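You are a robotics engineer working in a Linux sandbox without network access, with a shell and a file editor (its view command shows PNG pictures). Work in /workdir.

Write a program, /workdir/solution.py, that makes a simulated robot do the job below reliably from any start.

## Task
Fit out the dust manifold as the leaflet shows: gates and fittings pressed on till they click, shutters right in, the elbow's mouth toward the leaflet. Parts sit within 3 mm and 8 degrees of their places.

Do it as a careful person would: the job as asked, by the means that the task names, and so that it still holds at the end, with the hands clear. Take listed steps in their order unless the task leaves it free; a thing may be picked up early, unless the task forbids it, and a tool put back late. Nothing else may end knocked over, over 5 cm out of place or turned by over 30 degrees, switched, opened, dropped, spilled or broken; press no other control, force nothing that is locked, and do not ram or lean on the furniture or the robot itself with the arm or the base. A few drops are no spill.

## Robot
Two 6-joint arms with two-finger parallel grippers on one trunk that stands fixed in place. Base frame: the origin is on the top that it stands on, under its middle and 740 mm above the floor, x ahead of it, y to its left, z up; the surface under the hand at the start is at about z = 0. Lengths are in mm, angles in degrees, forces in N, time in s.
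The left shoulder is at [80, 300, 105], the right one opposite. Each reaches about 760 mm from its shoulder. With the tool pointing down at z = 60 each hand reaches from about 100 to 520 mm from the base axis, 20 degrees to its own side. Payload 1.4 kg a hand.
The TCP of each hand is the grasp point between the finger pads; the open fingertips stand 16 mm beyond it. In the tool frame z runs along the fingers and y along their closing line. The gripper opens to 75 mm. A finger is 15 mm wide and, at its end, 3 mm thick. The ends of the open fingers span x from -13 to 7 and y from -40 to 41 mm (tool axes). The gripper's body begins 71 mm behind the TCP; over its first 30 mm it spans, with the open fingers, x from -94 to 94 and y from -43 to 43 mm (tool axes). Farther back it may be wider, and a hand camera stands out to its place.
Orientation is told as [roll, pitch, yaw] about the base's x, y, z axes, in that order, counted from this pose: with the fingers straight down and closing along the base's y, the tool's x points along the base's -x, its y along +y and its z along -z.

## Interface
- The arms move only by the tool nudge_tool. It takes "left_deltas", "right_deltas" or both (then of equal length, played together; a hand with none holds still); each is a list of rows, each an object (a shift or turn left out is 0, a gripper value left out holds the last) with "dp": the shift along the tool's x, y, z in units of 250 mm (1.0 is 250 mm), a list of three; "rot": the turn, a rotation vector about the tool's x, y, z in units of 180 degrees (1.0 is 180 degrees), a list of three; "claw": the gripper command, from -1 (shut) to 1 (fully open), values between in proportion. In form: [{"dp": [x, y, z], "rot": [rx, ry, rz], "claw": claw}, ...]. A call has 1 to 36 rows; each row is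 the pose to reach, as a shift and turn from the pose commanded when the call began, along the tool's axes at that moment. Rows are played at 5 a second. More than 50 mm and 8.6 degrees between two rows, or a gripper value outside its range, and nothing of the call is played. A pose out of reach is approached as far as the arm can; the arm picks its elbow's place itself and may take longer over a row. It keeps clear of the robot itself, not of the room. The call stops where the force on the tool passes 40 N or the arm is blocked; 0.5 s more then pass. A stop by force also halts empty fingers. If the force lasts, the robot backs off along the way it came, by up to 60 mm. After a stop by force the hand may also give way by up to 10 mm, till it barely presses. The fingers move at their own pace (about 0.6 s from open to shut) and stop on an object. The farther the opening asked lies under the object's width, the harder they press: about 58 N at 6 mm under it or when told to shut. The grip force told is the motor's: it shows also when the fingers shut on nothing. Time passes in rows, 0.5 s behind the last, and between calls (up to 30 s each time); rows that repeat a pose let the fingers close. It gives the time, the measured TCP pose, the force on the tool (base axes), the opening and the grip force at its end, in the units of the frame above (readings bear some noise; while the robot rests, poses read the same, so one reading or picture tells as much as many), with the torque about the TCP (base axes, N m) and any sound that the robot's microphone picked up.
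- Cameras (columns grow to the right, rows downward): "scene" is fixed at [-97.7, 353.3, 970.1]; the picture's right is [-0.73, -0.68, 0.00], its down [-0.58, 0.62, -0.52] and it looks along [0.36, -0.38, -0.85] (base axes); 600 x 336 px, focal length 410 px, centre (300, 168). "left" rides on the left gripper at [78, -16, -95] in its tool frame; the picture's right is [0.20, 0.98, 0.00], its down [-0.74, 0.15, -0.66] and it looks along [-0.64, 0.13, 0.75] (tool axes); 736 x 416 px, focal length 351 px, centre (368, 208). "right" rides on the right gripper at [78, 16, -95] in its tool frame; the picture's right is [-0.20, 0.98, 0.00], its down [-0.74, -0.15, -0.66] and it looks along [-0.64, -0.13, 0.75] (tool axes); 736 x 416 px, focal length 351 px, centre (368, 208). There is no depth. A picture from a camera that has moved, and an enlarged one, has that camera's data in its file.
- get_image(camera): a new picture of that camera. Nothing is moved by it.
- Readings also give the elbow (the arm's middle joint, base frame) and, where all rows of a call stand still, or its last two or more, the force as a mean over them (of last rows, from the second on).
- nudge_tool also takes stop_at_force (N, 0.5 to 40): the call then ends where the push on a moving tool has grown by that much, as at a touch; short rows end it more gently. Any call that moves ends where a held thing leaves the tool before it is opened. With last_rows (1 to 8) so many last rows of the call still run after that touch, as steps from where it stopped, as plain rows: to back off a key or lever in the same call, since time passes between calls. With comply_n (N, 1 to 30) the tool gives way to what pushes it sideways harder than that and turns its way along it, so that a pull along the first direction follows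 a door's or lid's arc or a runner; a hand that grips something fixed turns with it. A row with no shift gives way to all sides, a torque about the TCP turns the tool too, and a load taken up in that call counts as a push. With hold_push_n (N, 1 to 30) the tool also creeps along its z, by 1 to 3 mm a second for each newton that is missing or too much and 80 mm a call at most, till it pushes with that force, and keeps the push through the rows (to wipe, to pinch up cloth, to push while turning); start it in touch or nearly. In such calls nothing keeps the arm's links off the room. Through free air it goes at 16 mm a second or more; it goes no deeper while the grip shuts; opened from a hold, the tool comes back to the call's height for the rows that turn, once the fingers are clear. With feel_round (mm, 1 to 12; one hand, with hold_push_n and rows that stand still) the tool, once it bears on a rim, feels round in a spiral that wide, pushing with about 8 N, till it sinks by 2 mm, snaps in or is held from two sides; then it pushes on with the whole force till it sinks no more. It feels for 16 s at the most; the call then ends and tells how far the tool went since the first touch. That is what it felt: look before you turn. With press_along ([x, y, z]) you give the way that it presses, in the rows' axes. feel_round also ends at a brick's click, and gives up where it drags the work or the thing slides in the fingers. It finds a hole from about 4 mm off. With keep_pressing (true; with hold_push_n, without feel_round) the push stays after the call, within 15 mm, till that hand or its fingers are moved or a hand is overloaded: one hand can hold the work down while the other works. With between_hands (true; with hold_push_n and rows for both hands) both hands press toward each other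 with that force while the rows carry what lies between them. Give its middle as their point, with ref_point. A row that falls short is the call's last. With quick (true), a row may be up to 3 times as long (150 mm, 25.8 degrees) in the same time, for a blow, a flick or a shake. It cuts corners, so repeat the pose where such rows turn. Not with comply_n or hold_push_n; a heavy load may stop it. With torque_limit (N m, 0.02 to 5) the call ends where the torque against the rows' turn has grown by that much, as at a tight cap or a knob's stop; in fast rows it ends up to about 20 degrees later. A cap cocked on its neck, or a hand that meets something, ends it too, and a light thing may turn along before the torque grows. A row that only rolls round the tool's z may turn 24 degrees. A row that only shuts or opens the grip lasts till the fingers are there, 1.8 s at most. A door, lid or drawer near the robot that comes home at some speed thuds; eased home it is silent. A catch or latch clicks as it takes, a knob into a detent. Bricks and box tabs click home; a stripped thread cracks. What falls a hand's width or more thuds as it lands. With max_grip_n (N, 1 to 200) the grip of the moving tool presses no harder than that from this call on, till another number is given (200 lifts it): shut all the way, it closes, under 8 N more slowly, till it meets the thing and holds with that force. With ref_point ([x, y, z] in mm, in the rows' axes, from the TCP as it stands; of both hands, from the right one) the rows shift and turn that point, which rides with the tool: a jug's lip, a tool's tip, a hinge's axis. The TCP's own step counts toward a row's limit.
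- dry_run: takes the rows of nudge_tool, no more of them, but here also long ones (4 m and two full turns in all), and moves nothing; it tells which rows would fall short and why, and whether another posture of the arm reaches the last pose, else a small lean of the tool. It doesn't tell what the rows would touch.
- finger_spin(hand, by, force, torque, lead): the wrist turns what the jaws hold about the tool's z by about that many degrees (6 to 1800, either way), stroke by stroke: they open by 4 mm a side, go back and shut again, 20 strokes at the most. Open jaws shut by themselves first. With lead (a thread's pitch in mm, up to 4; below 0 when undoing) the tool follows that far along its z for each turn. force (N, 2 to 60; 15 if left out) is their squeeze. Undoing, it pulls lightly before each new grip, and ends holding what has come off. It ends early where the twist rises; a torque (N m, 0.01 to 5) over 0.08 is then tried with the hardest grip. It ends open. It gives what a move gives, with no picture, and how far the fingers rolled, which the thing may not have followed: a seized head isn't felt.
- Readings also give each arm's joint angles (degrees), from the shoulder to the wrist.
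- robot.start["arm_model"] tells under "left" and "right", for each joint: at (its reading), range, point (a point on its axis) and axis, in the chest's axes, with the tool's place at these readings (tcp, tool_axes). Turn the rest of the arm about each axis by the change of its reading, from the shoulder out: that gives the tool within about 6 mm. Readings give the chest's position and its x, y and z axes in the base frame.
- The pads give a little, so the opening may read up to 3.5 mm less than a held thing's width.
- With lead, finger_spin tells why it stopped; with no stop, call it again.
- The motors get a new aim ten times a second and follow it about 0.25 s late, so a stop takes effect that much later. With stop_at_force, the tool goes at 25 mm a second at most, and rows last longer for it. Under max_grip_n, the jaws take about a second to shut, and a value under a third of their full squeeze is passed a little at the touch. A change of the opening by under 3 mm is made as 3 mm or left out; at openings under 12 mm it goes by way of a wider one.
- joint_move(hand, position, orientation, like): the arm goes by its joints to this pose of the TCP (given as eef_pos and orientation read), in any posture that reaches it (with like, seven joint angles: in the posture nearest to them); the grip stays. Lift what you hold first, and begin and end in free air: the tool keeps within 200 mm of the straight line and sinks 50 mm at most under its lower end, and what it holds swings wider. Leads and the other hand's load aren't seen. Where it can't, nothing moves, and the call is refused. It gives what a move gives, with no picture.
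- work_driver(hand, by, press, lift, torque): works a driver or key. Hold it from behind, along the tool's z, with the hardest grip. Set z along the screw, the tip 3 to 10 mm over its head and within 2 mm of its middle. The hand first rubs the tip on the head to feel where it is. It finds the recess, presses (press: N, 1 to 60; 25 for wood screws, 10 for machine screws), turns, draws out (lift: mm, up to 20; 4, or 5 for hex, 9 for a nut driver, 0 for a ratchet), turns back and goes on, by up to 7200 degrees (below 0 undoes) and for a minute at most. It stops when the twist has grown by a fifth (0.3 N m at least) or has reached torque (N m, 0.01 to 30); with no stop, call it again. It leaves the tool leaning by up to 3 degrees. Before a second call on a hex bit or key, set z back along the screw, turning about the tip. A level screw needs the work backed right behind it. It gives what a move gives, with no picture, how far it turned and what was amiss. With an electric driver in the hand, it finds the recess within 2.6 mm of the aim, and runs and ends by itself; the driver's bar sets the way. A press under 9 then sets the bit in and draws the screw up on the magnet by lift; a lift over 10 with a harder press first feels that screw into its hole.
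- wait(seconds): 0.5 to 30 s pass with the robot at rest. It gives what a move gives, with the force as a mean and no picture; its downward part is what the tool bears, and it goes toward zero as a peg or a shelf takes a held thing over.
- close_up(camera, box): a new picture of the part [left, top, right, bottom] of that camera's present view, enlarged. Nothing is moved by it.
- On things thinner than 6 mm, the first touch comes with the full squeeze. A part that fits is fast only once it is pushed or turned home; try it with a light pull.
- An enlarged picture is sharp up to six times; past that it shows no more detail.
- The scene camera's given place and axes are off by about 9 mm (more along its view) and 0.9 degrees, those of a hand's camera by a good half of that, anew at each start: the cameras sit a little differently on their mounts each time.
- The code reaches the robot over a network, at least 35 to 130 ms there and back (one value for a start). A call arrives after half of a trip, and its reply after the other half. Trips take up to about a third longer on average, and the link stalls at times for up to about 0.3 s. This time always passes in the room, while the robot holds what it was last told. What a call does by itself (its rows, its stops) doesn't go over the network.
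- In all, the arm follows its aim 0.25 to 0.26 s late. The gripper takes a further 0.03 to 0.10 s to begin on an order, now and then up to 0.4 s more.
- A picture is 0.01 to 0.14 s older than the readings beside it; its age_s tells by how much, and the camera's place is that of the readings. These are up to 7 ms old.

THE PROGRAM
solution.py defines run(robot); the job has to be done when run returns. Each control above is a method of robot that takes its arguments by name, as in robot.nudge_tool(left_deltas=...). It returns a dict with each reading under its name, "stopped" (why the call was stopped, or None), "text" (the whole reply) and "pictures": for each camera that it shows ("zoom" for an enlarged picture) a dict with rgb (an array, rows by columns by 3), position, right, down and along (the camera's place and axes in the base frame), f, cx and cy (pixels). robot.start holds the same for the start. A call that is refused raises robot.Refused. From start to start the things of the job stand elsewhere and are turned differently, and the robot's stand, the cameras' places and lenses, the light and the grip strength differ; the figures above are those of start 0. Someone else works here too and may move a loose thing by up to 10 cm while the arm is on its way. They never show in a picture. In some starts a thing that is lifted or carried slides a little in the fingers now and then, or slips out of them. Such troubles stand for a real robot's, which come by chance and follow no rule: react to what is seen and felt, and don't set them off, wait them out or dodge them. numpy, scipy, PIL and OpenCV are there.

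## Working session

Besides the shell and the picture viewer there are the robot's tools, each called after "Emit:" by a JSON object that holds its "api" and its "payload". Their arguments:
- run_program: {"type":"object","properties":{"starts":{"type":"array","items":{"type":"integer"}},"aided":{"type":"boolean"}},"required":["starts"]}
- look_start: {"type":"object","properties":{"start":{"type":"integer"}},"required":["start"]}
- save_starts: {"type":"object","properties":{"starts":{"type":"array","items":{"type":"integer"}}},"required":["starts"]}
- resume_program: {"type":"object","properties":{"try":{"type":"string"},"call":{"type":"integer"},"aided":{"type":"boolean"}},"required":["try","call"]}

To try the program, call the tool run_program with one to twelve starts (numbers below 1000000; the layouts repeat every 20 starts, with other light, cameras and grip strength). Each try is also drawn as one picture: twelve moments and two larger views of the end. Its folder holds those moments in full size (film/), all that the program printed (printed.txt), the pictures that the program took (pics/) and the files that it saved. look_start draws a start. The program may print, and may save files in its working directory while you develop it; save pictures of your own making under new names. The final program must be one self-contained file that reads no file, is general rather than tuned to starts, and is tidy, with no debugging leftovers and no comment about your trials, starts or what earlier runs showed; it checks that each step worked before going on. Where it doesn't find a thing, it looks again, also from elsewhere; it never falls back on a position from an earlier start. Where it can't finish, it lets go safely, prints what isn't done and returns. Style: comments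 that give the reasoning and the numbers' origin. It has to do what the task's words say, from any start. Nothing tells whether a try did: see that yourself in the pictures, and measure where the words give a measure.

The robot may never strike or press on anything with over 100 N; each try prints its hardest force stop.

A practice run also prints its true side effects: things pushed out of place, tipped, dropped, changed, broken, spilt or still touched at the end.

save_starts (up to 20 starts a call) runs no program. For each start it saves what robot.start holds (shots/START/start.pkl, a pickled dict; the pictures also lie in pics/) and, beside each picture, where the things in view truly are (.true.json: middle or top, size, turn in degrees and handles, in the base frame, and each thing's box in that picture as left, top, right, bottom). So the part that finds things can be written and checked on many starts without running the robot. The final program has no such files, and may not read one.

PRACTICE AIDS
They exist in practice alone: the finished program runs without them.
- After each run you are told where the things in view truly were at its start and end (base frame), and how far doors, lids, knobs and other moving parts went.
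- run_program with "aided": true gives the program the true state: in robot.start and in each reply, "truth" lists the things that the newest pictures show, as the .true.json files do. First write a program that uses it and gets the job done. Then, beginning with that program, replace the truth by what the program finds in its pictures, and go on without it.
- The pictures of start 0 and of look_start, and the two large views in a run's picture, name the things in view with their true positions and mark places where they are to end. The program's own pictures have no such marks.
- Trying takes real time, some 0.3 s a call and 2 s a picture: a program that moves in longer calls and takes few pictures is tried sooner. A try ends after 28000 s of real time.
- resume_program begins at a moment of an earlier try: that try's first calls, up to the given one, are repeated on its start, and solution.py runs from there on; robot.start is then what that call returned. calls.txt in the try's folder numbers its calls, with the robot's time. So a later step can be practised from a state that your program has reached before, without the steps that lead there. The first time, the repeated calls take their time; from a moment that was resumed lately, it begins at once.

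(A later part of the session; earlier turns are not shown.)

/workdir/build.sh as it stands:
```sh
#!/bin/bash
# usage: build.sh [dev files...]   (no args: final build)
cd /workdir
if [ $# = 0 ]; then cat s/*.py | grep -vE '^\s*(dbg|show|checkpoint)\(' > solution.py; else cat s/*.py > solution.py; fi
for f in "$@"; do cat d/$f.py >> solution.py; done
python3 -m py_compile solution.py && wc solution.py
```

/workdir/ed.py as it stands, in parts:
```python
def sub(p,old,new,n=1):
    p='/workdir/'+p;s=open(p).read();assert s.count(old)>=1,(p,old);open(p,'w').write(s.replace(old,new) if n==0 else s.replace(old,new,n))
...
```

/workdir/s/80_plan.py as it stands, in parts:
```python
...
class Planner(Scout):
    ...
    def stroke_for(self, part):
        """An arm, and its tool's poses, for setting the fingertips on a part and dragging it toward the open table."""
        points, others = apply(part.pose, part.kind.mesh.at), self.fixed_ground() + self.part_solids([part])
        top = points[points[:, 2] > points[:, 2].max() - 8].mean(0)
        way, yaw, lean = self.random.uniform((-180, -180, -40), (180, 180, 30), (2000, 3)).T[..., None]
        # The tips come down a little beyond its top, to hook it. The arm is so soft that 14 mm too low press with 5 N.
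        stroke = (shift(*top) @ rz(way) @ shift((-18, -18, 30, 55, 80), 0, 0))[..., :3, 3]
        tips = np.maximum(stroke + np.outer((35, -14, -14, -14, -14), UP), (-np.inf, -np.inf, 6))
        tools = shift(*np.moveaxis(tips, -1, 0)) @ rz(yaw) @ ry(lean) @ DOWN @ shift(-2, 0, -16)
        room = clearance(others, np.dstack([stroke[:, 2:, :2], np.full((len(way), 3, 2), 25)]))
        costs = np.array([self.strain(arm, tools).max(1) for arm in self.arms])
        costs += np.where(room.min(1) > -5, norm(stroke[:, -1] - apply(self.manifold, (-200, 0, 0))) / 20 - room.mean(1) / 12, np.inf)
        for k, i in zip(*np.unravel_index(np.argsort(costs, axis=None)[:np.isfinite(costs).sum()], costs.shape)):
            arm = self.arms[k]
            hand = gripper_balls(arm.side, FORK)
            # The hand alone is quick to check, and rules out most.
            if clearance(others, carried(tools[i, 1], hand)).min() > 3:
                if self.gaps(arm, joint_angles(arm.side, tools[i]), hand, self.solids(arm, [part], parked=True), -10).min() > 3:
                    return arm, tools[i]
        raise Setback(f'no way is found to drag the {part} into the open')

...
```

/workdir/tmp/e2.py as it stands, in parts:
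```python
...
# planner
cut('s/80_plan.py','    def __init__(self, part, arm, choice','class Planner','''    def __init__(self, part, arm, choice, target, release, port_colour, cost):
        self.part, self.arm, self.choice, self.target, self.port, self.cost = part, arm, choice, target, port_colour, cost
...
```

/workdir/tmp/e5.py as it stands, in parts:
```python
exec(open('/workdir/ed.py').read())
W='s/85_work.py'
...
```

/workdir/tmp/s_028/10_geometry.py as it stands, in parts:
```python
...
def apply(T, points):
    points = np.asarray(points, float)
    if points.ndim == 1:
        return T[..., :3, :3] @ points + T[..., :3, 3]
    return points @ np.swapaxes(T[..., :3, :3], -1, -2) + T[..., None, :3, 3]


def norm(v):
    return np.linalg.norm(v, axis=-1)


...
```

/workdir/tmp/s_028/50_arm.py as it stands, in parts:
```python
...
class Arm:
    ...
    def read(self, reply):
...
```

```bash
cd /workdir && cat s/00_head.py s/50_arm.py; cat d/dev.py d/full.py
```

```text
"""Fits out the dust manifold: four gates, four shutters, and then the elbow, reducer, cuff and cap.

The arms are soft and their readings are degrees off, so all that has to be exact is measured in
the hands' pictures, by fitting meshes of the things to the edges there:
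  1. Each camera is shown the manifold from several postures, which calibrates its arm.
  2. The table is searched for the parts, and a series of grips is planned for each.
  3. A part is brought to its seat with both in one picture. It is then pressed harder and harder
     till it clicks or, if it is a shutter, slid in lightly and looked at afterwards.
A step that doesn't come off is a setback: the hand is freed, and the job goes on from what is seen.
"""
# ---------------------------------------------------------------------------------------------
# Driving one arm. Its joints are soft and sticky, and its readings are off by some degrees.

class Setback(Exception):
    """A step didn't come off; the job is taken up again from what can be seen."""


class Hopeless(Exception):
    """The job cannot go on."""


STIFFNESS = np.radians([80, 80, 80, 10, 10, 10]) * 1000     # N mm per degree, from pressing on the table
GIVE = np.array([0.35, 0.06, 0.05, 0.07, 0.1, 0.1])         # how much of a joint's lag hides in its gears
LEAST_RUN = np.array([0.4, 0.7, 0.9, 0.9, 0.9, 0.9])        # degrees; about two jumps of a sticking joint
SHUT = 2.0                                                  # empty fingers hide least of the picture like this
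EMPTY = 6.0                                                 # fingers shut further than this hold nothing
GENTLE, FIRM = 12, 200                                      # N; the pads would flick a part that slips from a firm grip far off
LEVER = np.array([7.5, 7.5, 6.0, 4.2, 2.9, 1.0])            # mm at the fingertips per degree, roughly


class Arm:
    """Joint angles q are the true ones: the readings, corrected by the offsets that the cameras find."""

    def __init__(self, robot, name):
        self.robot, self.name, self.side = robot, name, 1 if name == 'left' else -1
        self.offset = np.zeros(6)
        self.friction = np.array([0.45, 1.45, 1.1, 0.9, 0.85, 0.8])     # degrees by which a moving joint lags
        self.sag = np.array([0, -0.3, -0.1, 0, 0, 0])                   # and by which it hangs off its command
        self.aim, self.adrift = None, True                              # the commanded angles; whether they're only guessed
        self.part = self.grip = None                                    # what it holds, and its pose in the tool
        self.way_out = None                                             # a shift that frees it from a seat
        self.sounds, self.heard_pop_at = '', None
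        self.partner = None
        self.read(robot.start)
        picture = robot.start['pictures'][name]
        axes = np.c_[picture['right'], picture['down'], picture['along']]
        camera = shift(*picture['position']) @ twist(np.r_[0, 0, 0, rotvec(axes)], np.zeros(3))
        self.mount, self.lens = inv(self.tool) @ camera, View(picture, camera)

    def read(self, reply):
        # The joints are read to a tenth of a degree; the tool's pose is finer in place, and is blended in.
        a, side = reply[self.name + '_joint angles'], self.side
        read = np.array([-side * a[0], a[1], a[3], a[4], side * (a[5] - 90), side * a[6]])
        roll, pitch, yaw = reply[self.name + '_orientation']
        tool, noise = shift(*reply[self.name + '_eef_pos']) @ rz(yaw) @ ry(pitch) @ rx(roll) @ DOWN, np.repeat([3, 1.3], 3)
        J = jacobian(side, read, tool[:3, 3]) / noise[:, None]
        read += np.linalg.solve(J.T @ J + np.eye(6), J.T @ (between(tool_pose(side, read), tool) / noise))
        self.lag = np.zeros(6) if self.aim is None else self.aim - read
        self.bare = read - GIVE * np.r_[np.clip(self.lag[0], -0.6, 0.6), self.lag[1:]]
        self.opening, self.force = reply[self.name + '_grip_width'], np.array(reply[self.name + '_wrist_force'])

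    def note(self, reply):
        """Take in the reply to a move. After a stop the robot takes the measured poses for the commands, of both arms."""
        self.read(reply)
        for arm in (self, self.partner) if 'now the measured one' in str(reply['stopped']) else ():
            arm.aim = None
            arm.read(reply)
            arm.aim, arm.adrift = arm.bare, True
        self.sounds += str(reply.get('heard', ''))
        if 'pop' in str(reply.get('heard')):
            self.heard_pop_at = self.tool[:3, 3]

    @property
    def q(self):
        return self.bare + self.offset

    @property
    def tool(self):
        return tool_pose(self.side, self.q)

    def margin(self, q):
        """How many degrees the tightest joint has left; negative out of range or out of reach."""
        read = q - self.offset
        lift, bend, pitch = np.moveaxis(np.radians(np.cumsum(read[..., 1:4], axis=-1)), -1, 0)
        # The wrist has to stay ahead of the shoulder's upright axis; 8 mm count as a degree.
        ahead = (20 + 264 * np.sin(lift) + 245 * np.sin(bend) - 60 * np.cos(bend) + 74 * np.sin(pitch) - 70) / 8
        return np.nan_to_num(np.minimum(np.minimum(read - LOWEST, HIGHEST - read).min(-1), ahead), nan=-99)

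    def anchor(self, q):
        """Go by joint_move. Rows count from the commanded pose, and only this call makes that pose known."""
        aim = np.clip(q - self.offset, LOWEST + 1.5, HIGHEST - 1.5)
        T, side = tool_pose(self.side, aim), self.side
        angles = Rotation.from_matrix((T @ DOWN)[:3, :3]).as_euler('xyz', degrees=True)
        like = np.array([-side * aim[0], aim[1], 0, aim[2], aim[3], 90 + side * aim[4], side * aim[5]])
        try:
            reply = self.robot.joint_move(hand=self.name, position=T[:3, 3].tolist(), orientation=angles.tolist(), like=like.tolist())
        except self.robot.Refused:
            return False
        self.aim, self.adrift = None if reply['stopped'] else aim, bool(reply['stopped'])
        self.note(reply)
        return not self.adrift

    def shove(self, step):
        """Shift the hand by this vector from wherever it is commanded to be."""
        count = int(norm(step) / 15) + 1
        rows = [{'dp': (step @ self.tool[:3, :3] / 250 * k / count).tolist()} for k in range(1, count + 1)]
        self.aim, self.adrift = None, True
        self.note(self.robot.nudge_tool(**{self.name + '_deltas': rows + rows[-1:]}))

    def wake(self, q):
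        """Rise from the starting pose, go to q, and find the camera's mount against two backgrounds."""
        mounts = [self.find_mount()]
        for _ in range(3):
            self.shove(35 * UP)
            if self.anchor(q):
                break
        else:
            raise Hopeless(f'the {self.name} arm does not get to its waiting place')
        self.mount = max(mounts + [self.find_mount()], key=lambda found: found[1])[0]
        self.set_opening(SHUT)

    def play(self, aims, opening=None, **options):
        """Send commanded joint angles as rows."""
        aims = np.clip(aims, LOWEST + 0.5, HIGHEST - 0.5)
        while len(aims):
            steps = inv(tool_pose(self.side, self.aim)) @ tool_pose(self.side, aims[:36])
            # Near half a turn a rotation vector flips over, so each call stays well short of that.
            count = max(1, np.argmax(np.r_[norm(rotvec(steps)), 999] > 120))
            rows = [{'dp': (T[:3, 3] / 250).tolist(), 'rot': (rotvec(T) / 180).tolist()} for T in steps[:count]]
            if opening is not None:
                rows = [dict(row, claw=float(np.clip(opening / 37.5 - 1, -1, 1))) for row in rows]
            try:
                reply = self.robot.nudge_tool(**{self.name + '_deltas': rows}, **options)
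            except self.robot.Refused as refusal:
                raise Setback(f'a move of the {self.name} arm was refused: {refusal}')
            trouble = reply['stopped'] or next((key for key in reply if 'out of reach' in key), None)
            self.aim, aims = None if trouble else aims[count - 1], aims[count:]
            self.adrift |= bool(trouble)
            self.note(reply)
            if trouble and (self.aim is None or len(aims) or 'blocked' not in trouble):
                raise Setback(f'the {self.name} arm was stopped: {trouble}')

    def set_opening(self, opening):
        self.play([self.aim] * 5, opening, max_grip_n=FIRM)

    def squeeze(self, force):
        self.play([self.aim] * 8, 0, max_grip_n=force)

    def leads(self, path, pace):
        """Commands for going through these joint angles, each joint led by as much as friction holds it back."""
        aims, way = [], np.zeros(6)
        for start, end in zip([self.q] + list(path[:-1]), path):
            way = np.where(np.abs(end - start) * LEVER > 0.15, np.sign(end - start), way)
            # The shoulder's friction grows with its load, that is with the reach.
            reach = norm(links(self.side, end)[3][:2, 3] - (60, 300 * self.side))
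            lead = self.sag + way * self.friction * (1, reach / 400, 1, 1, 1, 1) - self.offset
            aims += [np.where(way != 0, q + lead, self.aim) for q in spaced(self.side, start, end, pace, pace / 4.3)[1:]]
        return aims, way

    def sweep(self, aims, pace=48):
        """Send the commands in rows of at most pace mm, and let the arm come to rest."""
        rows = [row for start, end in zip([self.aim] + aims[:-1], aims) for row in spaced(self.side, start, end, pace, 8.4)[1:]]
        self.play(rows + rows[-1:] * 2)

    def follow(self, path, pace=30, learn=True):
        before, (aims, way) = self.q, self.leads(path, pace)
        self.sweep(aims)
        if learn:
            # A joint that was sent a fair way shows by its miss how much lead it needs in this posture.
            miss = np.clip(path[-1] - self.q, -1, 1) * ((path[-1] - before) * way > 0.6 * LEAST_RUN)
            self.sag = np.clip(self.sag + 0.55 * miss, -1.5, 1.5)
            self.friction = np.clip(self.friction + 0.22 * miss * way, 0.2, 2.6)

    def press(self, T, force, sway=0.0):
        """Go to T and lead the command so far beyond it that the fingertips would push with this force there.

        With sway, circle so many mm round T all the while: that works a tip down a chamfer on which it sticks.
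        """
        path = self.line(T, 6)
        if sway:
            ring = circle(sway, 0, 4)[:, :2] @ np.linalg.svd(force[None])[2][1:]
            path = np.r_[path, joint_angles(self.side, shift(*np.r_[ring, ring, ring[:1]].T) @ T), path[-1:]]
        aims = self.leads(path, 9)[0]
        beyond = np.degrees(jacobian(self.side, path[-1], apply(T, (0, 0, 8)))[:3].T @ force) / STIFFNESS
        self.sweep([aim + beyond for aim in aims] if sway else aims + [aims[-1] + beyond], pace=12)

    def relax(self):
        """Take the command back to where the arm is, so that it neither pushes nor jumps when the fingers open."""
        self.sweep([self.bare], pace=15)

    def line(self, T, step=12):
        """Joint angles along the straight way to the tool pose T."""
        start = self.tool
        change = between(start, T)
        count = int(max(norm(change[:3]) / step, norm(change[3:]) / 4)) + 1
        path = joint_angles(self.side, np.array([twist(change * k / count, start[:3, 3]) @ start for k in range(1, count + 1)]))
        if self.margin(path).min() < -1:
            raise Setback(f'the {self.name} arm cannot reach along a straight line')
        return path

    def glide(self, T, pace=12, learn=True):
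        self.follow(self.line(T, pace), pace + 5, learn)

    def run_up(self, T, back, beyond=0):
        """Come slowly at T from so far back (a vector), and go on by so many mm.

        A joint that only inches sticks and then jumps, but one that has had a run ends within a
        tenth of a degree or two. So each joint is given a run, though the way is then not quite straight.
        """
        onward = np.linspace(0, beyond, int(beyond / 2) + 1)
        start, *path = joint_angles(self.side, shift(*np.r_[[back], -np.outer(onward, unit(back))].T) @ T)
        if self.margin(np.array([start] + path)).min() < -1:
            raise Setback(f'the {self.name} arm cannot reach along a straight line')
        way = np.sign(path[0] - start + 0.2 * np.sign(self.lag))
        start = path[0] - way * np.maximum(np.abs(path[0] - start), LEAST_RUN)
        self.follow([start], learn=False)
        self.follow(list(np.linspace(start, path[0], 8)[1:]) + path[1:], learn=not beyond)

    def settle(self, T, back, tolerance, point=(0, 0, 8), tries=4):
        """Run up to T till a point on the tool is within so many mm of its place, or twice that along the way. Gives the miss."""
        for _ in range(tries):
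            self.run_up(T, back)
            miss = between(self.tool, T, point)[:3]
            dbg('   run', between(self.tool, T, point), 'lag', self.lag)
            if norm(miss - 0.5 * (miss @ unit(back)) * unit(back)) < tolerance:
                break
        return norm(miss)

    def look(self, at=None, reach=0):
        """A new picture; with a point and a reach (mm) round it, an enlarged one of that much."""
        camera = self.tool @ self.mount
        if at is None:
            picture = self.robot.get_image(camera=self.name)['pictures'][self.name]
        else:
            c = apply(inv(camera), at)
            half = np.minimum(self.lens.f * reach / max(c[2], 50) * np.array([1.5, 0.85]), self.lens.size / 2)
            centre = np.clip(self.lens.pixels(c), half, self.lens.size - half)
            corners = np.round(np.r_[centre - half, centre + half]).astype(int).tolist()
            picture = self.robot.close_up(camera=self.name, box=corners)['pictures']['zoom']
        view = View(picture, camera)
        view.blank(gripper_skins(self.side, self.opening), self.tool)
        return view

    def lens_now(self):
        """A view without a new picture, to tell which pixels the gripper and its load leave free."""
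        self.lens.pose, self.lens.blind[:] = self.mount, 0
        load = [] if self.part is None else [moved(self.grip, self.part.kind.mesh.skin)]
        self.lens.blank(gripper_skins(self.side, self.opening) + load, np.eye(4))
        return self.lens

    def find_mount(self):
        """The camera sits up to a centimetre off its given place; the open fingers show where it is."""
        view = View(self.robot.get_image(camera=self.name)['pictures'][self.name], self.mount)
        mesh, pose = Mesh(*finger_skins(self.side, self.opening), piece=1.6), np.eye(4)
        prior, eye = np.diag([8.0, 8, 8, 0.35, 0.35, 0.35]) ** 2, self.mount[:3, 3]
        for spread in (7, 6, 5, 4, 3, 3, 2, 2, 1.5, 1, 1, 0.7, 0.5, 0.4):
            edges = Edges(view, mesh, pose, most=900)
            offset, weight, width = edges.match(pose, spread, darker=True)
            use = edges.outline & (edges.at[:, 2] > -55)
            J = edges.rates(pose, eye)
            weighted = J.T * (use * weight / width ** 2 / 3)
            pull = np.linalg.solve(prior, between(pose, np.eye(4), eye))
            pose = twist(np.linalg.solve(weighted @ J + np.linalg.inv(prior), weighted @ offset + pull), eye) @ pose
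        return inv(pose) @ self.mount, weight[use].mean()


def spaced(side, start, end, mm, degrees=7.0):
    """Joint angles evenly from start to end, so close that the tool goes at most so far between two."""
    count = 1
    while True:
        path = np.linspace(start, end, count + 1)
        T = tool_pose(side, path)
        steps = inv(T[:-1]) @ T[1:]
        excess = max(norm(steps[:, :3, 3]).max() / mm, norm(rotvec(steps)).max() / degrees)
        if excess <= 1:
            return path
        count = max(count + 1, int(count * excess))


class Calibration:
    """Finds both arms' joint offsets and the manifold's place from all the pictures that showed it.

    The manifold is screwed to the level table, so each picture of it measures the camera's pose.
    """

    def __init__(self, arms):
        self.arms, self.mounts, self.sightings = arms, None, []
        self.values = np.zeros(21)          # each arm: six offsets and its camera's tilt; the manifold: x, y, yaw
        self.doubt = np.r_[[2.5, 2, 2, 3, 3, 3, 0.25, 0.25, 0.25] * 2, 1e4, 1e4, 1e3]

    @property
    def manifold(self):
        return shift(self.values[18], self.values[19], 0) @ rz(self.values[20])

    def count(self, arm):
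        return sum(self.arms[s[0]] is arm for s in self.sightings)

    def add(self, arm, fit):
        if not self.sightings:
            self.mounts = [each.mount for each in self.arms]
            self.values[18:] = fit.pose[0, 3], fit.pose[1, 3], heading(fit.pose[:3, 0])
        noise = 3 * np.linalg.inv(fit.firmness + 1e-3 * np.eye(6))
        self.sightings.append((self.arms.index(arm), arm.bare, inv(fit.view.pose) @ fit.pose, noise))
        for softness in (1e4, 200, 25, 25):
            self.improve(softness)
        for k, each in enumerate(self.arms):
            each.offset, each.mount = self.values[9 * k:9 * k + 6].copy(), self.mount(k)

    def mount(self, k):
        return twist(np.r_[0, 0, 0, self.values[9 * k + 6:9 * k + 9]], np.zeros(3)) @ self.mounts[k]

    def improve(self, softness):
        A, b = np.diag(self.doubt ** -2), -self.values / self.doubt ** 2
        for k, bare, seen, noise in self.sightings:
            side, q = self.arms[k].side, bare + self.values[9 * k:9 * k + 6]
            tool = tool_pose(side, q)
            pose = tool @ self.mount(k) @ seen
            point, miss = apply(pose, (0, 0, DECK)), between(pose, self.manifold, (0, 0, DECK))
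            J = np.zeros((6, 21))
            J[:, 9 * k:9 * k + 6] = by_joint = jacobian(side, q, point)
            J[:, 9 * k + 6:9 * k + 9] = np.r_[np.radians(np.cross(tool[:3, :3].T, point - tool[:3, 3])).T, tool[:3, :3]]
            J[[0, 1, 5], [18, 19, 20]] = -1
            # Play and flex leave about a tenth of a degree in each joint; sightings far off count for less.
            weight = np.linalg.inv(noise + 0.1 ** 2 * by_joint @ by_joint.T)
            weight /= 1 + miss @ weight @ miss / softness
            A, b = A + J.T @ weight @ J, b + J.T @ weight @ miss
        self.values += np.linalg.solve(A, b)


import pickle as _pickle, time as _time
np.set_printoptions(precision=2, suppress=True, linewidth=170)
class Rec:
    def __init__(s, robot):
        s._r = robot; s.start = robot.start; s.Refused = robot.Refused; s.n = 0; s.truth = robot.start.get('truth'); s.t = 0
        s.f = open('log.pkl', 'wb'); s.put('start', {}, robot.start)
    def put(s, name, kw, r):
        r = dict(r); r.pop('text', None) if name != 'dry_run' and not r.get('stopped') else None
        if 'pictures' in r:
            r['pictures'] = {c: dict(p, rgb=cv2.imencode('.png', p['rgb'])[1].tobytes()) for c, p in r['pictures'].items()}
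        _pickle.dump((s.n, name, kw, r), s.f); s.f.flush()
    def note(s, tag, **kw):
        _pickle.dump((s.n, 'note:' + tag, kw, {}), s.f); s.f.flush()
    def __getattr__(s, name):
        fn = getattr(s._r, name)
        def call(**kw):
            s.n += 1
            r = fn(**kw); s.put(name, kw, r)
            s.truth = r.get('truth', s.truth); s.t = r.get('time_s', s.t)
            for k, v in r.items():
                if ('heard' in k and v != 'snap'): print(f'  [{s.n}] {k}: {v}')
            return r
        return call
_dbg = open('debug.txt', 'w')
def dbg(*a): print(*a, file=_dbg, flush=True)
def euler(T): return np.r_[T[:3, 3], Rotation.from_matrix(T[:3, :3]).as_euler('xyz', degrees=True)]
_look = Arm.look
def _look2(self, at=None, reach=0):
    v = _look(self, at, reach); v.n = self.robot.n
    self.robot.note('look', arm=self.name, camera=v.pose, tool=self.tool, opening=self.opening, bare=self.bare, offset=self.offset, grip=self.grip, part=str(self.part))
    return v
Arm.look = _look2
_add = Calibration.add
def _add2(self, arm, fit):
    before = between(fit.pose, self.manifold, (0, 0, DECK)) if self.sightings else 0
    _add(self, arm, fit)
    P = arm.tool @ arm.mount @ inv(fit.view.pose) @ fit.pose
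    dbg(f'[{arm.robot.n}] sight {arm.name} {fit.score:.2f} q', np.round(arm.q), 'miss', before, '->', between(P, self.manifold, (0, 0, DECK)))
    arm.robot.note('calib', values=self.values.copy(), mounts=self.mounts, manifold=self.manifold)
Calibration.add = _add2
_play = Arm.play
def _play2(self, aims, opening=None, **o):
    q0 = self.bare
    try: _play(self, aims, opening, **o)
    finally:
        self.robot.note('play', arm=self.name, aim=np.array(aims[-1]), lag=self.lag, bare=self.bare, q0=q0, rows=len(aims), force=self.force)
        if np.abs(self.lag).max() > 3 and self.part is None: dbg(f'  [{self.robot.n}] big lag', self.lag, 'at', self.aim)
Arm.play = _play2
def state_of(S):
    return dict(n=S.arms[0].robot.n, values=S.calibration.values.copy(), mounts=S.calibration.mounts, sightings=list(S.calibration.sightings), leaflet=S.leaflet,
                arms=[{k: _pickle.loads(_pickle.dumps(v)) for k, v in vars(a).items() if k not in ('robot', 'part', 'lens', 'partner')} | dict(held=a.part and S.parts.index(a.part), f=a.lens.f) for a in S.arms],
                parts=[{k: v for k, v in vars(p).items() if k not in ('kind', 'move')} | dict(move=p.move and dict(vars(p.move), part=None, arm=S.arms.index(p.move.arm))) for p in S.parts], random=S.random.bit_generator.state)
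def checkpoint(S, tag):
    dbg(f'[{S.arms[0].robot.n}] checkpoint', tag)
    S.arms[0].robot.note('checkpoint', label=tag, state=state_of(S))
def show(view, tag, items):
    _robot.note('show', view=view.n, label=tag, poses=[(getattr(m, 'name', None), P) for m, P in items], camera=view.pose)
def named(W):
    for p in W.parts: p.kind.mesh.name = p.kind.name
    W.collar.name, W.mesh.name = 'collar', 'manifold'
def resumed(robot, blob):
    import base64, zlib
    st = _pickle.loads(zlib.decompress(base64.b64decode(blob))); robot.n = st['n']; arms = []
    stages = make_stages(make_kinds()); parts = sum(stages, [])
    for s in st['arms']:
        a = Arm.__new__(Arm); a.heard_pop_at = None; vars(a).update(s); a.robot = robot; a.adrift = True; a.part = None if s['held'] is None else parts[s['held']]
        a.lens = View(dict(f=s['f'], cx=368, cy=208, rgb=np.zeros((416, 736, 3), np.uint8)), np.eye(4)); arms.append(a)
    W = Worker(arms, parts)
    for p, s in zip(parts, st['parts']):
        vars(p).update(s)
        p.doubts = s.get('doubts', 0)
        if 'upset' not in s: p.upset = p.last_place is not None
        if p.move: m = Move.__new__(Move); vars(m).update(p.move, part=p, arm=arms[p.move['arm']]); p.move = m
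    W.calibration.values, W.calibration.mounts, W.calibration.sightings, W.leaflet = st['values'], st['mounts'], st['sightings'], st['leaflet']
    W.random.bit_generator.state = st['random']
    vars(W).update(st.get('extra', {}))
    return W, stages
_run = run
def run(robot):
    global _robot, MOST_STEPS
    _robot = robot = Rec(robot); t0 = _time.time()
    if 'BLOB' in globals():
        W, stages = resumed(robot, BLOB); named(W); MOST_STEPS = MOVES
        work(W, stages, list(PORTS * 2)); stand_down(W)
        print('done', [str(p) for p in W.parts if not p.fitted])
    else:
        _run(robot)
    print(robot.n, robot.t, round(_time.time() - t0), round(_time.process_time()))
_winit = Worker.__init__
def _winit2(self, *a): _winit(self, *a); named(self)
Worker.__init__ = _winit2
_cal = Worker.calibrate
def _cal2(self): _cal(self); _robot.note('search')
Worker.calibrate = _cal2
```

```bash
cd /workdir && cat tmp/t90.py; cat ed.py; cat s/35_things.py | sed -n 95,192p
```

```text
exec(open('/workdir/dl.py').read())
# strokes for parts dropped at random near fixtures
K=make_kinds();rng=np.random.default_rng(1);st=states('027_start15')[3];n=0;res=[]
while n<40:
    S=restore_at(st,K);p=S.parts[rng.choice([3,4,8,9,10,11])];k=p.kind
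    p.pose=S.manifold@shift(rng.uniform(-150,120),rng.uniform(-330,300),0)@rz(rng.uniform(0,360))@k.rests[rng.integers(len(k.rests))]
    for g in S.parts[:4]:
        if g is not p: g.seat=S.seat_for(g,g.colour);g.move=Move(g,S.arms[0],0,g.pose,g.pose,g.colour,0)
    if k.name=='shutter':
        g=S.parts[3];g.seat=S.seat_for(g,g.colour);g.move=Move(g,S.arms[0],0,g.pose,g.pose,g.colour,0)
    elif k.name!='gate':
        g=S.parts[3];g.seat=S.seat_for(g,g.colour);g.move=Move(g,S.arms[0],0,g.pose,g.pose,g.colour,0)
    c=clearance(S.fixtures()+S.part_solids([p]),carried(p.pose,k.balls)).min()
    if not 0<c<12: continue
    n+=1;m=S.plan(p);t=time.time();loc=euler(inv(S.manifold)@p.pose@shift(*k.mesh.middle))[:2].round()
    if m: res.append(1);continue
    try: a,T=S.stroke_for(p);print(k.name,k.rest_of(p.pose),loc,a.name,(T[-1]-T[1])[:2,3].round(),joint_angles(a.side,T[1]).round(),round(time.time()-t,1))
    except Setback as e: print(k.name,k.rest_of(p.pose),loc,'NONE',round(time.time()-t,1))
print(len(res),'of',n,'have a plan')
def sub(p,old,new,n=1):
    p='/workdir/'+p;s=open(p).read();assert s.count(old)>=1,(p,old);open(p,'w').write(s.replace(old,new) if n==0 else s.replace(old,new,n))
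def cut(p,start,end,new):
    p='/workdir/'+p;s=open(p).read();a=s.index(start);b=s.index(end,a) if end else len(s);open(p,'w').write(s[:a]+new+s[b:])
        self.scraping = (self.hands[0, ..., 2].min(1) < 1) & (self.grip[:, 2, 2] < -0.68)      # the fingertips are on the table
        # A hand that has turned a part over would lie too flat to reach the table. So it lets go with the
        # part tipped on its rim by rock degrees, well short of its balance, and the part settles by itself.
        self.tipped = [np.array([self.tip(rest, (rest @ grip)[:3, 2], rock) for grip in self.grip]) for rest in self.rests]
        self.can_take = [self.over_table(rest, UPRIGHT) for rest in range(len(self.rests))]
        self.can_put = [self.over_table(rest, tipped) for rest, tipped in enumerate(self.tipped)]

    def on_table(self, R):
        """The part's pose when it is turned by R and put on the table with its middle over the origin."""
        x, y, _ = apply(R, self.mesh.middle)
        return shift(-x, -y, -apply(R, self.mesh.corners)[:, 2].min()) @ R

    def tip(self, rest, fingers, degrees):
        """The change of a part's pose that steepens fingers which lie flatter than 43 degrees."""
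        if fingers[2] < -0.68:
            return UPRIGHT
        way = unit(fingers * (1, 1, 0))
        tipping, corners = np.r_[0, 0, 0, -way[1], way[0], 0] * degrees, apply(rest, self.mesh.corners)
        rim = corners[np.argmin(apply(twist(tipping, np.zeros(3)), corners)[:, 2])]
        return inv(rest) @ shift(0, 0, -rim[2]) @ twist(tipping, rim) @ rest

    def over_table(self, rest, tipped):
        """For each arm and grip, whether the fingers close about level and the hand stays off the table."""
        heights = apply(self.rests[rest] @ tipped, self.hands[..., :3])[..., 2] - self.hands[..., 3] - 8 * (self.hands[..., 3] > 0)
        level = np.abs(self.grip[:, :3, 1] @ self.rests[rest][2, :3]) < 0.45
        return level & (heights.min(2) > np.where(self.scraping & (rest == 0), -3, 3))

    def rest_of(self, pose):
        return int(np.argmax([rest[2, :3] @ pose[2, :3] for rest in self.rests]))

    def can_reach(self, grip, width):
        """Whether the open fingers get to a grip, and can shut there, without meeting the part elsewhere."""
        way = grip @ shift(0, 0, -np.array([0, 10, 25, 45]))
        return (clearance(self.solids, carried(way, gripper_balls(1, opening_for(width)))).min() > 1
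                and clearance(self.solids, carried(grip, gripper_balls(1, width))).min() > -1.5)


def opening_for(width):
    return min(75.0, width + 20)


ALL_ROUND, SQUARE = range(0, 360, 15), (0, 90, 180, 270)


def both_ways(*leans):
    return sorted({way * lean for lean in leans for way in (1, -1)})


def either_way_up(height):
    return [UPRIGHT, shift(0, 0, height) @ rx(180) @ shift(0, 0, -height)]


def make_kinds():
    leans, over = (-40, -32, -22, -12, 0, 12, 22, 30, 37, 45), both_ways(*range(50, 180, 8))
    collar = grips(49, (0, 0, 0), ALL_ROUND, leans, tips=4.5, fits=True)
    body = (0, 0, np.mean(GATE_BODY))
    gate = Kind('gate', gate_mesh(), [box(-30, 30, -28, 28, *GATE_BODY), drum(20, 0, GATE_TOP)], [UPRIGHT],
                grips(56, (0, 0, 0), [0], leans, tips=12, fits=True)
                + grips(GATE_COLLAR, (0, 0, 0), ALL_ROUND, leans, tips=GATE_BODY[1] + 2.5)
                + grips(56, body, (0, 180), over + both_ways(10, 26, 42)) + grips(60, body, (90, 270), over + both_ways(10, 26, 42)),
                upsets=[ry(56.5), rx(62), ry(90), rx(90)], lookalikes=[rz(a) @ way for way in either_way_up(body[2]) for a in SQUARE])
    # A shutter on its back is stood on its tip till it leans over, and falls flat; its balance is at 86 degrees.
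    shutter = Kind('shutter', Mesh(block(0, 76, -23, 23, 0, 4), block(0, 12, -12.8, 12.8, 4, 20)),
                   [box(0, 76, -23, 23, 0, 4), box(0, 12, -12.8, 12.8, 4, 20)], [UPRIGHT],
                   grips(25.6, (6, 0, 0), [0], leans, tips=9, fits=True) + grips(25.6, (6, 0, 0), [180], leans, tips=9)
                   + grips(12, (6, 0, 0), (90, 270), leans, tips=8) + grips(46, (42, 0, 0), (0, 180), (-22, -10, 0, 10, 22), tips=-1)
                   + grips(46, (19, 0, 2), (0, 180), both_ways(*range(118, 180, 4)), past=5), upsets=[ry(166)], rock=72)
    cap = Kind('cap', Mesh(lathe(socket(18) + [(24.5, 22.8), (23.3, 24), (0, 24)])), [drum(24.5, 0, 24)], [UPRIGHT],
               collar + grips(49, (0, 0, 14), (0, 180), over, past=4) + grips(49, (0, 0, 9), (0, 180), over, past=4),
               upsets=[ry(90)], lookalikes=either_way_up(12), is_round=True, rock=18)
    ribs = [(r, z + rise) for z in np.arange(25.5, 50, 6) for r, rise in ((22, -1.6), (23.7, -0.8), (23.7, 0.8), (22, 1.6))]
    cuff_profile = [(18.2, 18)] + socket(18)[1:] + [(24.5, 18.8), (23.3, 20), (22, 20)] + ribs + rim(18.2, 22, 54) + [(18.2, 18)]
    cuff = Kind('cuff', Mesh(lathe(cuff_profile, 32)), [drum(24.5, 0, 20), drum(23.4, 0, 54)], [UPRIGHT],
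                collar + grips(47, (0, 0, 42), range(0, 360, 30), leans)
                + grips(47, (0, 0, 36), (0, 180), over) + grips(49, (0, 0, 12), (0, 180), over),
                upsets=[ry(91)], lookalikes=either_way_up(27), is_round=True, rock=18)
    reducer_profile = socket(18) + [(24.5, 20), (14, 42.4), (14, 62), (11, 62), (11, 42), (0, 42)]
    # Askew by the cone's 25 degrees, one pad lies flat on the cone and the other takes the foot's rim.
    askew = [hold for way in (25, -25) for roll in (-17, -9, 0, 9, 17) for hold in
             grips(53, (0, 0, 0), [0], (135, 142, 146, 150), frame=shift(0, 0, 13) @ rz(roll) @ rx(way), past=3)]
    reducer = Kind('reducer', Mesh(lathe(reducer_profile)), [drum(24.5, 0, 22), drum(22, 22, 29), drum(18.5, 29, 37), drum(14, 37, 62)],
                   [UPRIGHT, ry(104)],
                   collar + grips(28, (0, 0, 53), (0, 180), both_ways(58, 66, 74, 82, 92, 104, 120, 135, 150), past=6)
                   + grips(49, (0, 0, 11), (-20, 0, 20, 160, 180, 200), both_ways(56, 65, 77, 90, 104, 120, 135, 143, 150, 157), past=5)
                   + grips(62, (0, 31, 0), (0, 180), both_ways(0, 15, 30, 42, 50), frame=rz(-90) @ rx(90), past=4) + askew,
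                   is_round=True, rock=22)
    leg = shift(0, 0, ELBOW_AXIS) @ ry(90)
    elbow_solids = [drum(24.5, 0, 20)] + placed(leg, [drum(22.5, 28, ELBOW_MOUTH)])
    for a in range(9, 90, 18):
        elbow_solids += placed(elbow_bend(a), [drum(22.5, -7, 7)])
    sideways = both_ways(52, 56, 60, 64, 68, 76, 88, 99, 110, 122, 133, 143)
    elbow = Kind('elbow', elbow_mesh(), elbow_solids, [UPRIGHT, rx(-99) @ rz(-11), rx(99) @ rz(11)],
                 grips(49, (0, 0, 0), (-30, -15, 0, 15, 30, 180), leans, tips=4.5, fits=True)
                 + grips(66.2, (11, 0, 33), (90, 270), sideways) + grips(49, (0, 0, 9), (90, 270), sideways)
                 + grips(45, (0, 0, 36), (90, 270), sideways, frame=leg))
    return {kind.name: kind for kind in (gate, shutter, cap, cuff, reducer, elbow)}
```

```bash
cd /workdir && export OMP_NUM_THREADS=1 OPENBLAS_NUM_THREADS=1 && cat > tmp/e.py <<'E'
exec(open('/workdir/ed.py').read())
sub('s/80_plan.py', """        costs += np.where(room.min(1) > -5, norm(stroke[:, -1] - apply(self.manifold, (-200, 0, 0))) / 20 - room.mean(1) / 12, np.inf)
""", """        # A part may swing out by its length as it is dragged, so room beside its way counts up to 50 mm.
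        astray = norm(stroke[:, -1] - apply(self.manifold, (-200, 0, 0)))
        costs += np.where(room.min(1) > -5, astray / 20 - np.minimum(room, 50).mean(1) / 4, np.inf)
""")
E
python3 tmp/e.py && ./build.sh dev full && timeout 500 python3 tmp/t90.py | head -30
```

```text
  2293  16156 125508 solution.py
cap 0 [  67. -209.] right [ -7. -98.] [17. 44. 68. 48. 14. 34.] 0.1
cap 2 [  18. -256.] right [-82. -53.] [ 6. 34. 85. 47. 34. 66.] 0.0
cuff 1 [ 71. 258.] left [-95. -25.] [  8.  45.  61.  62. -28. -66.] 0.0
cap 1 [ 36. 213.] left [-87.  44.] [ -4.  38.  71.  58. -13. -43.] 0.0
reducer 0 [ 40. 217.] left [-91.  36.] [-6. 35. 74. 55. 14. 38.] 0.0
gate 10 [ 47. 226.] left [-94.  29.] [  2.  25.  94.  31. -19. -30.] 0.0
34 of 40 have a plan<sys>:0: UserWarning: Gimbal lock detected. Setting third angle to zero since it is not possible to uniquely determine all angles.
```

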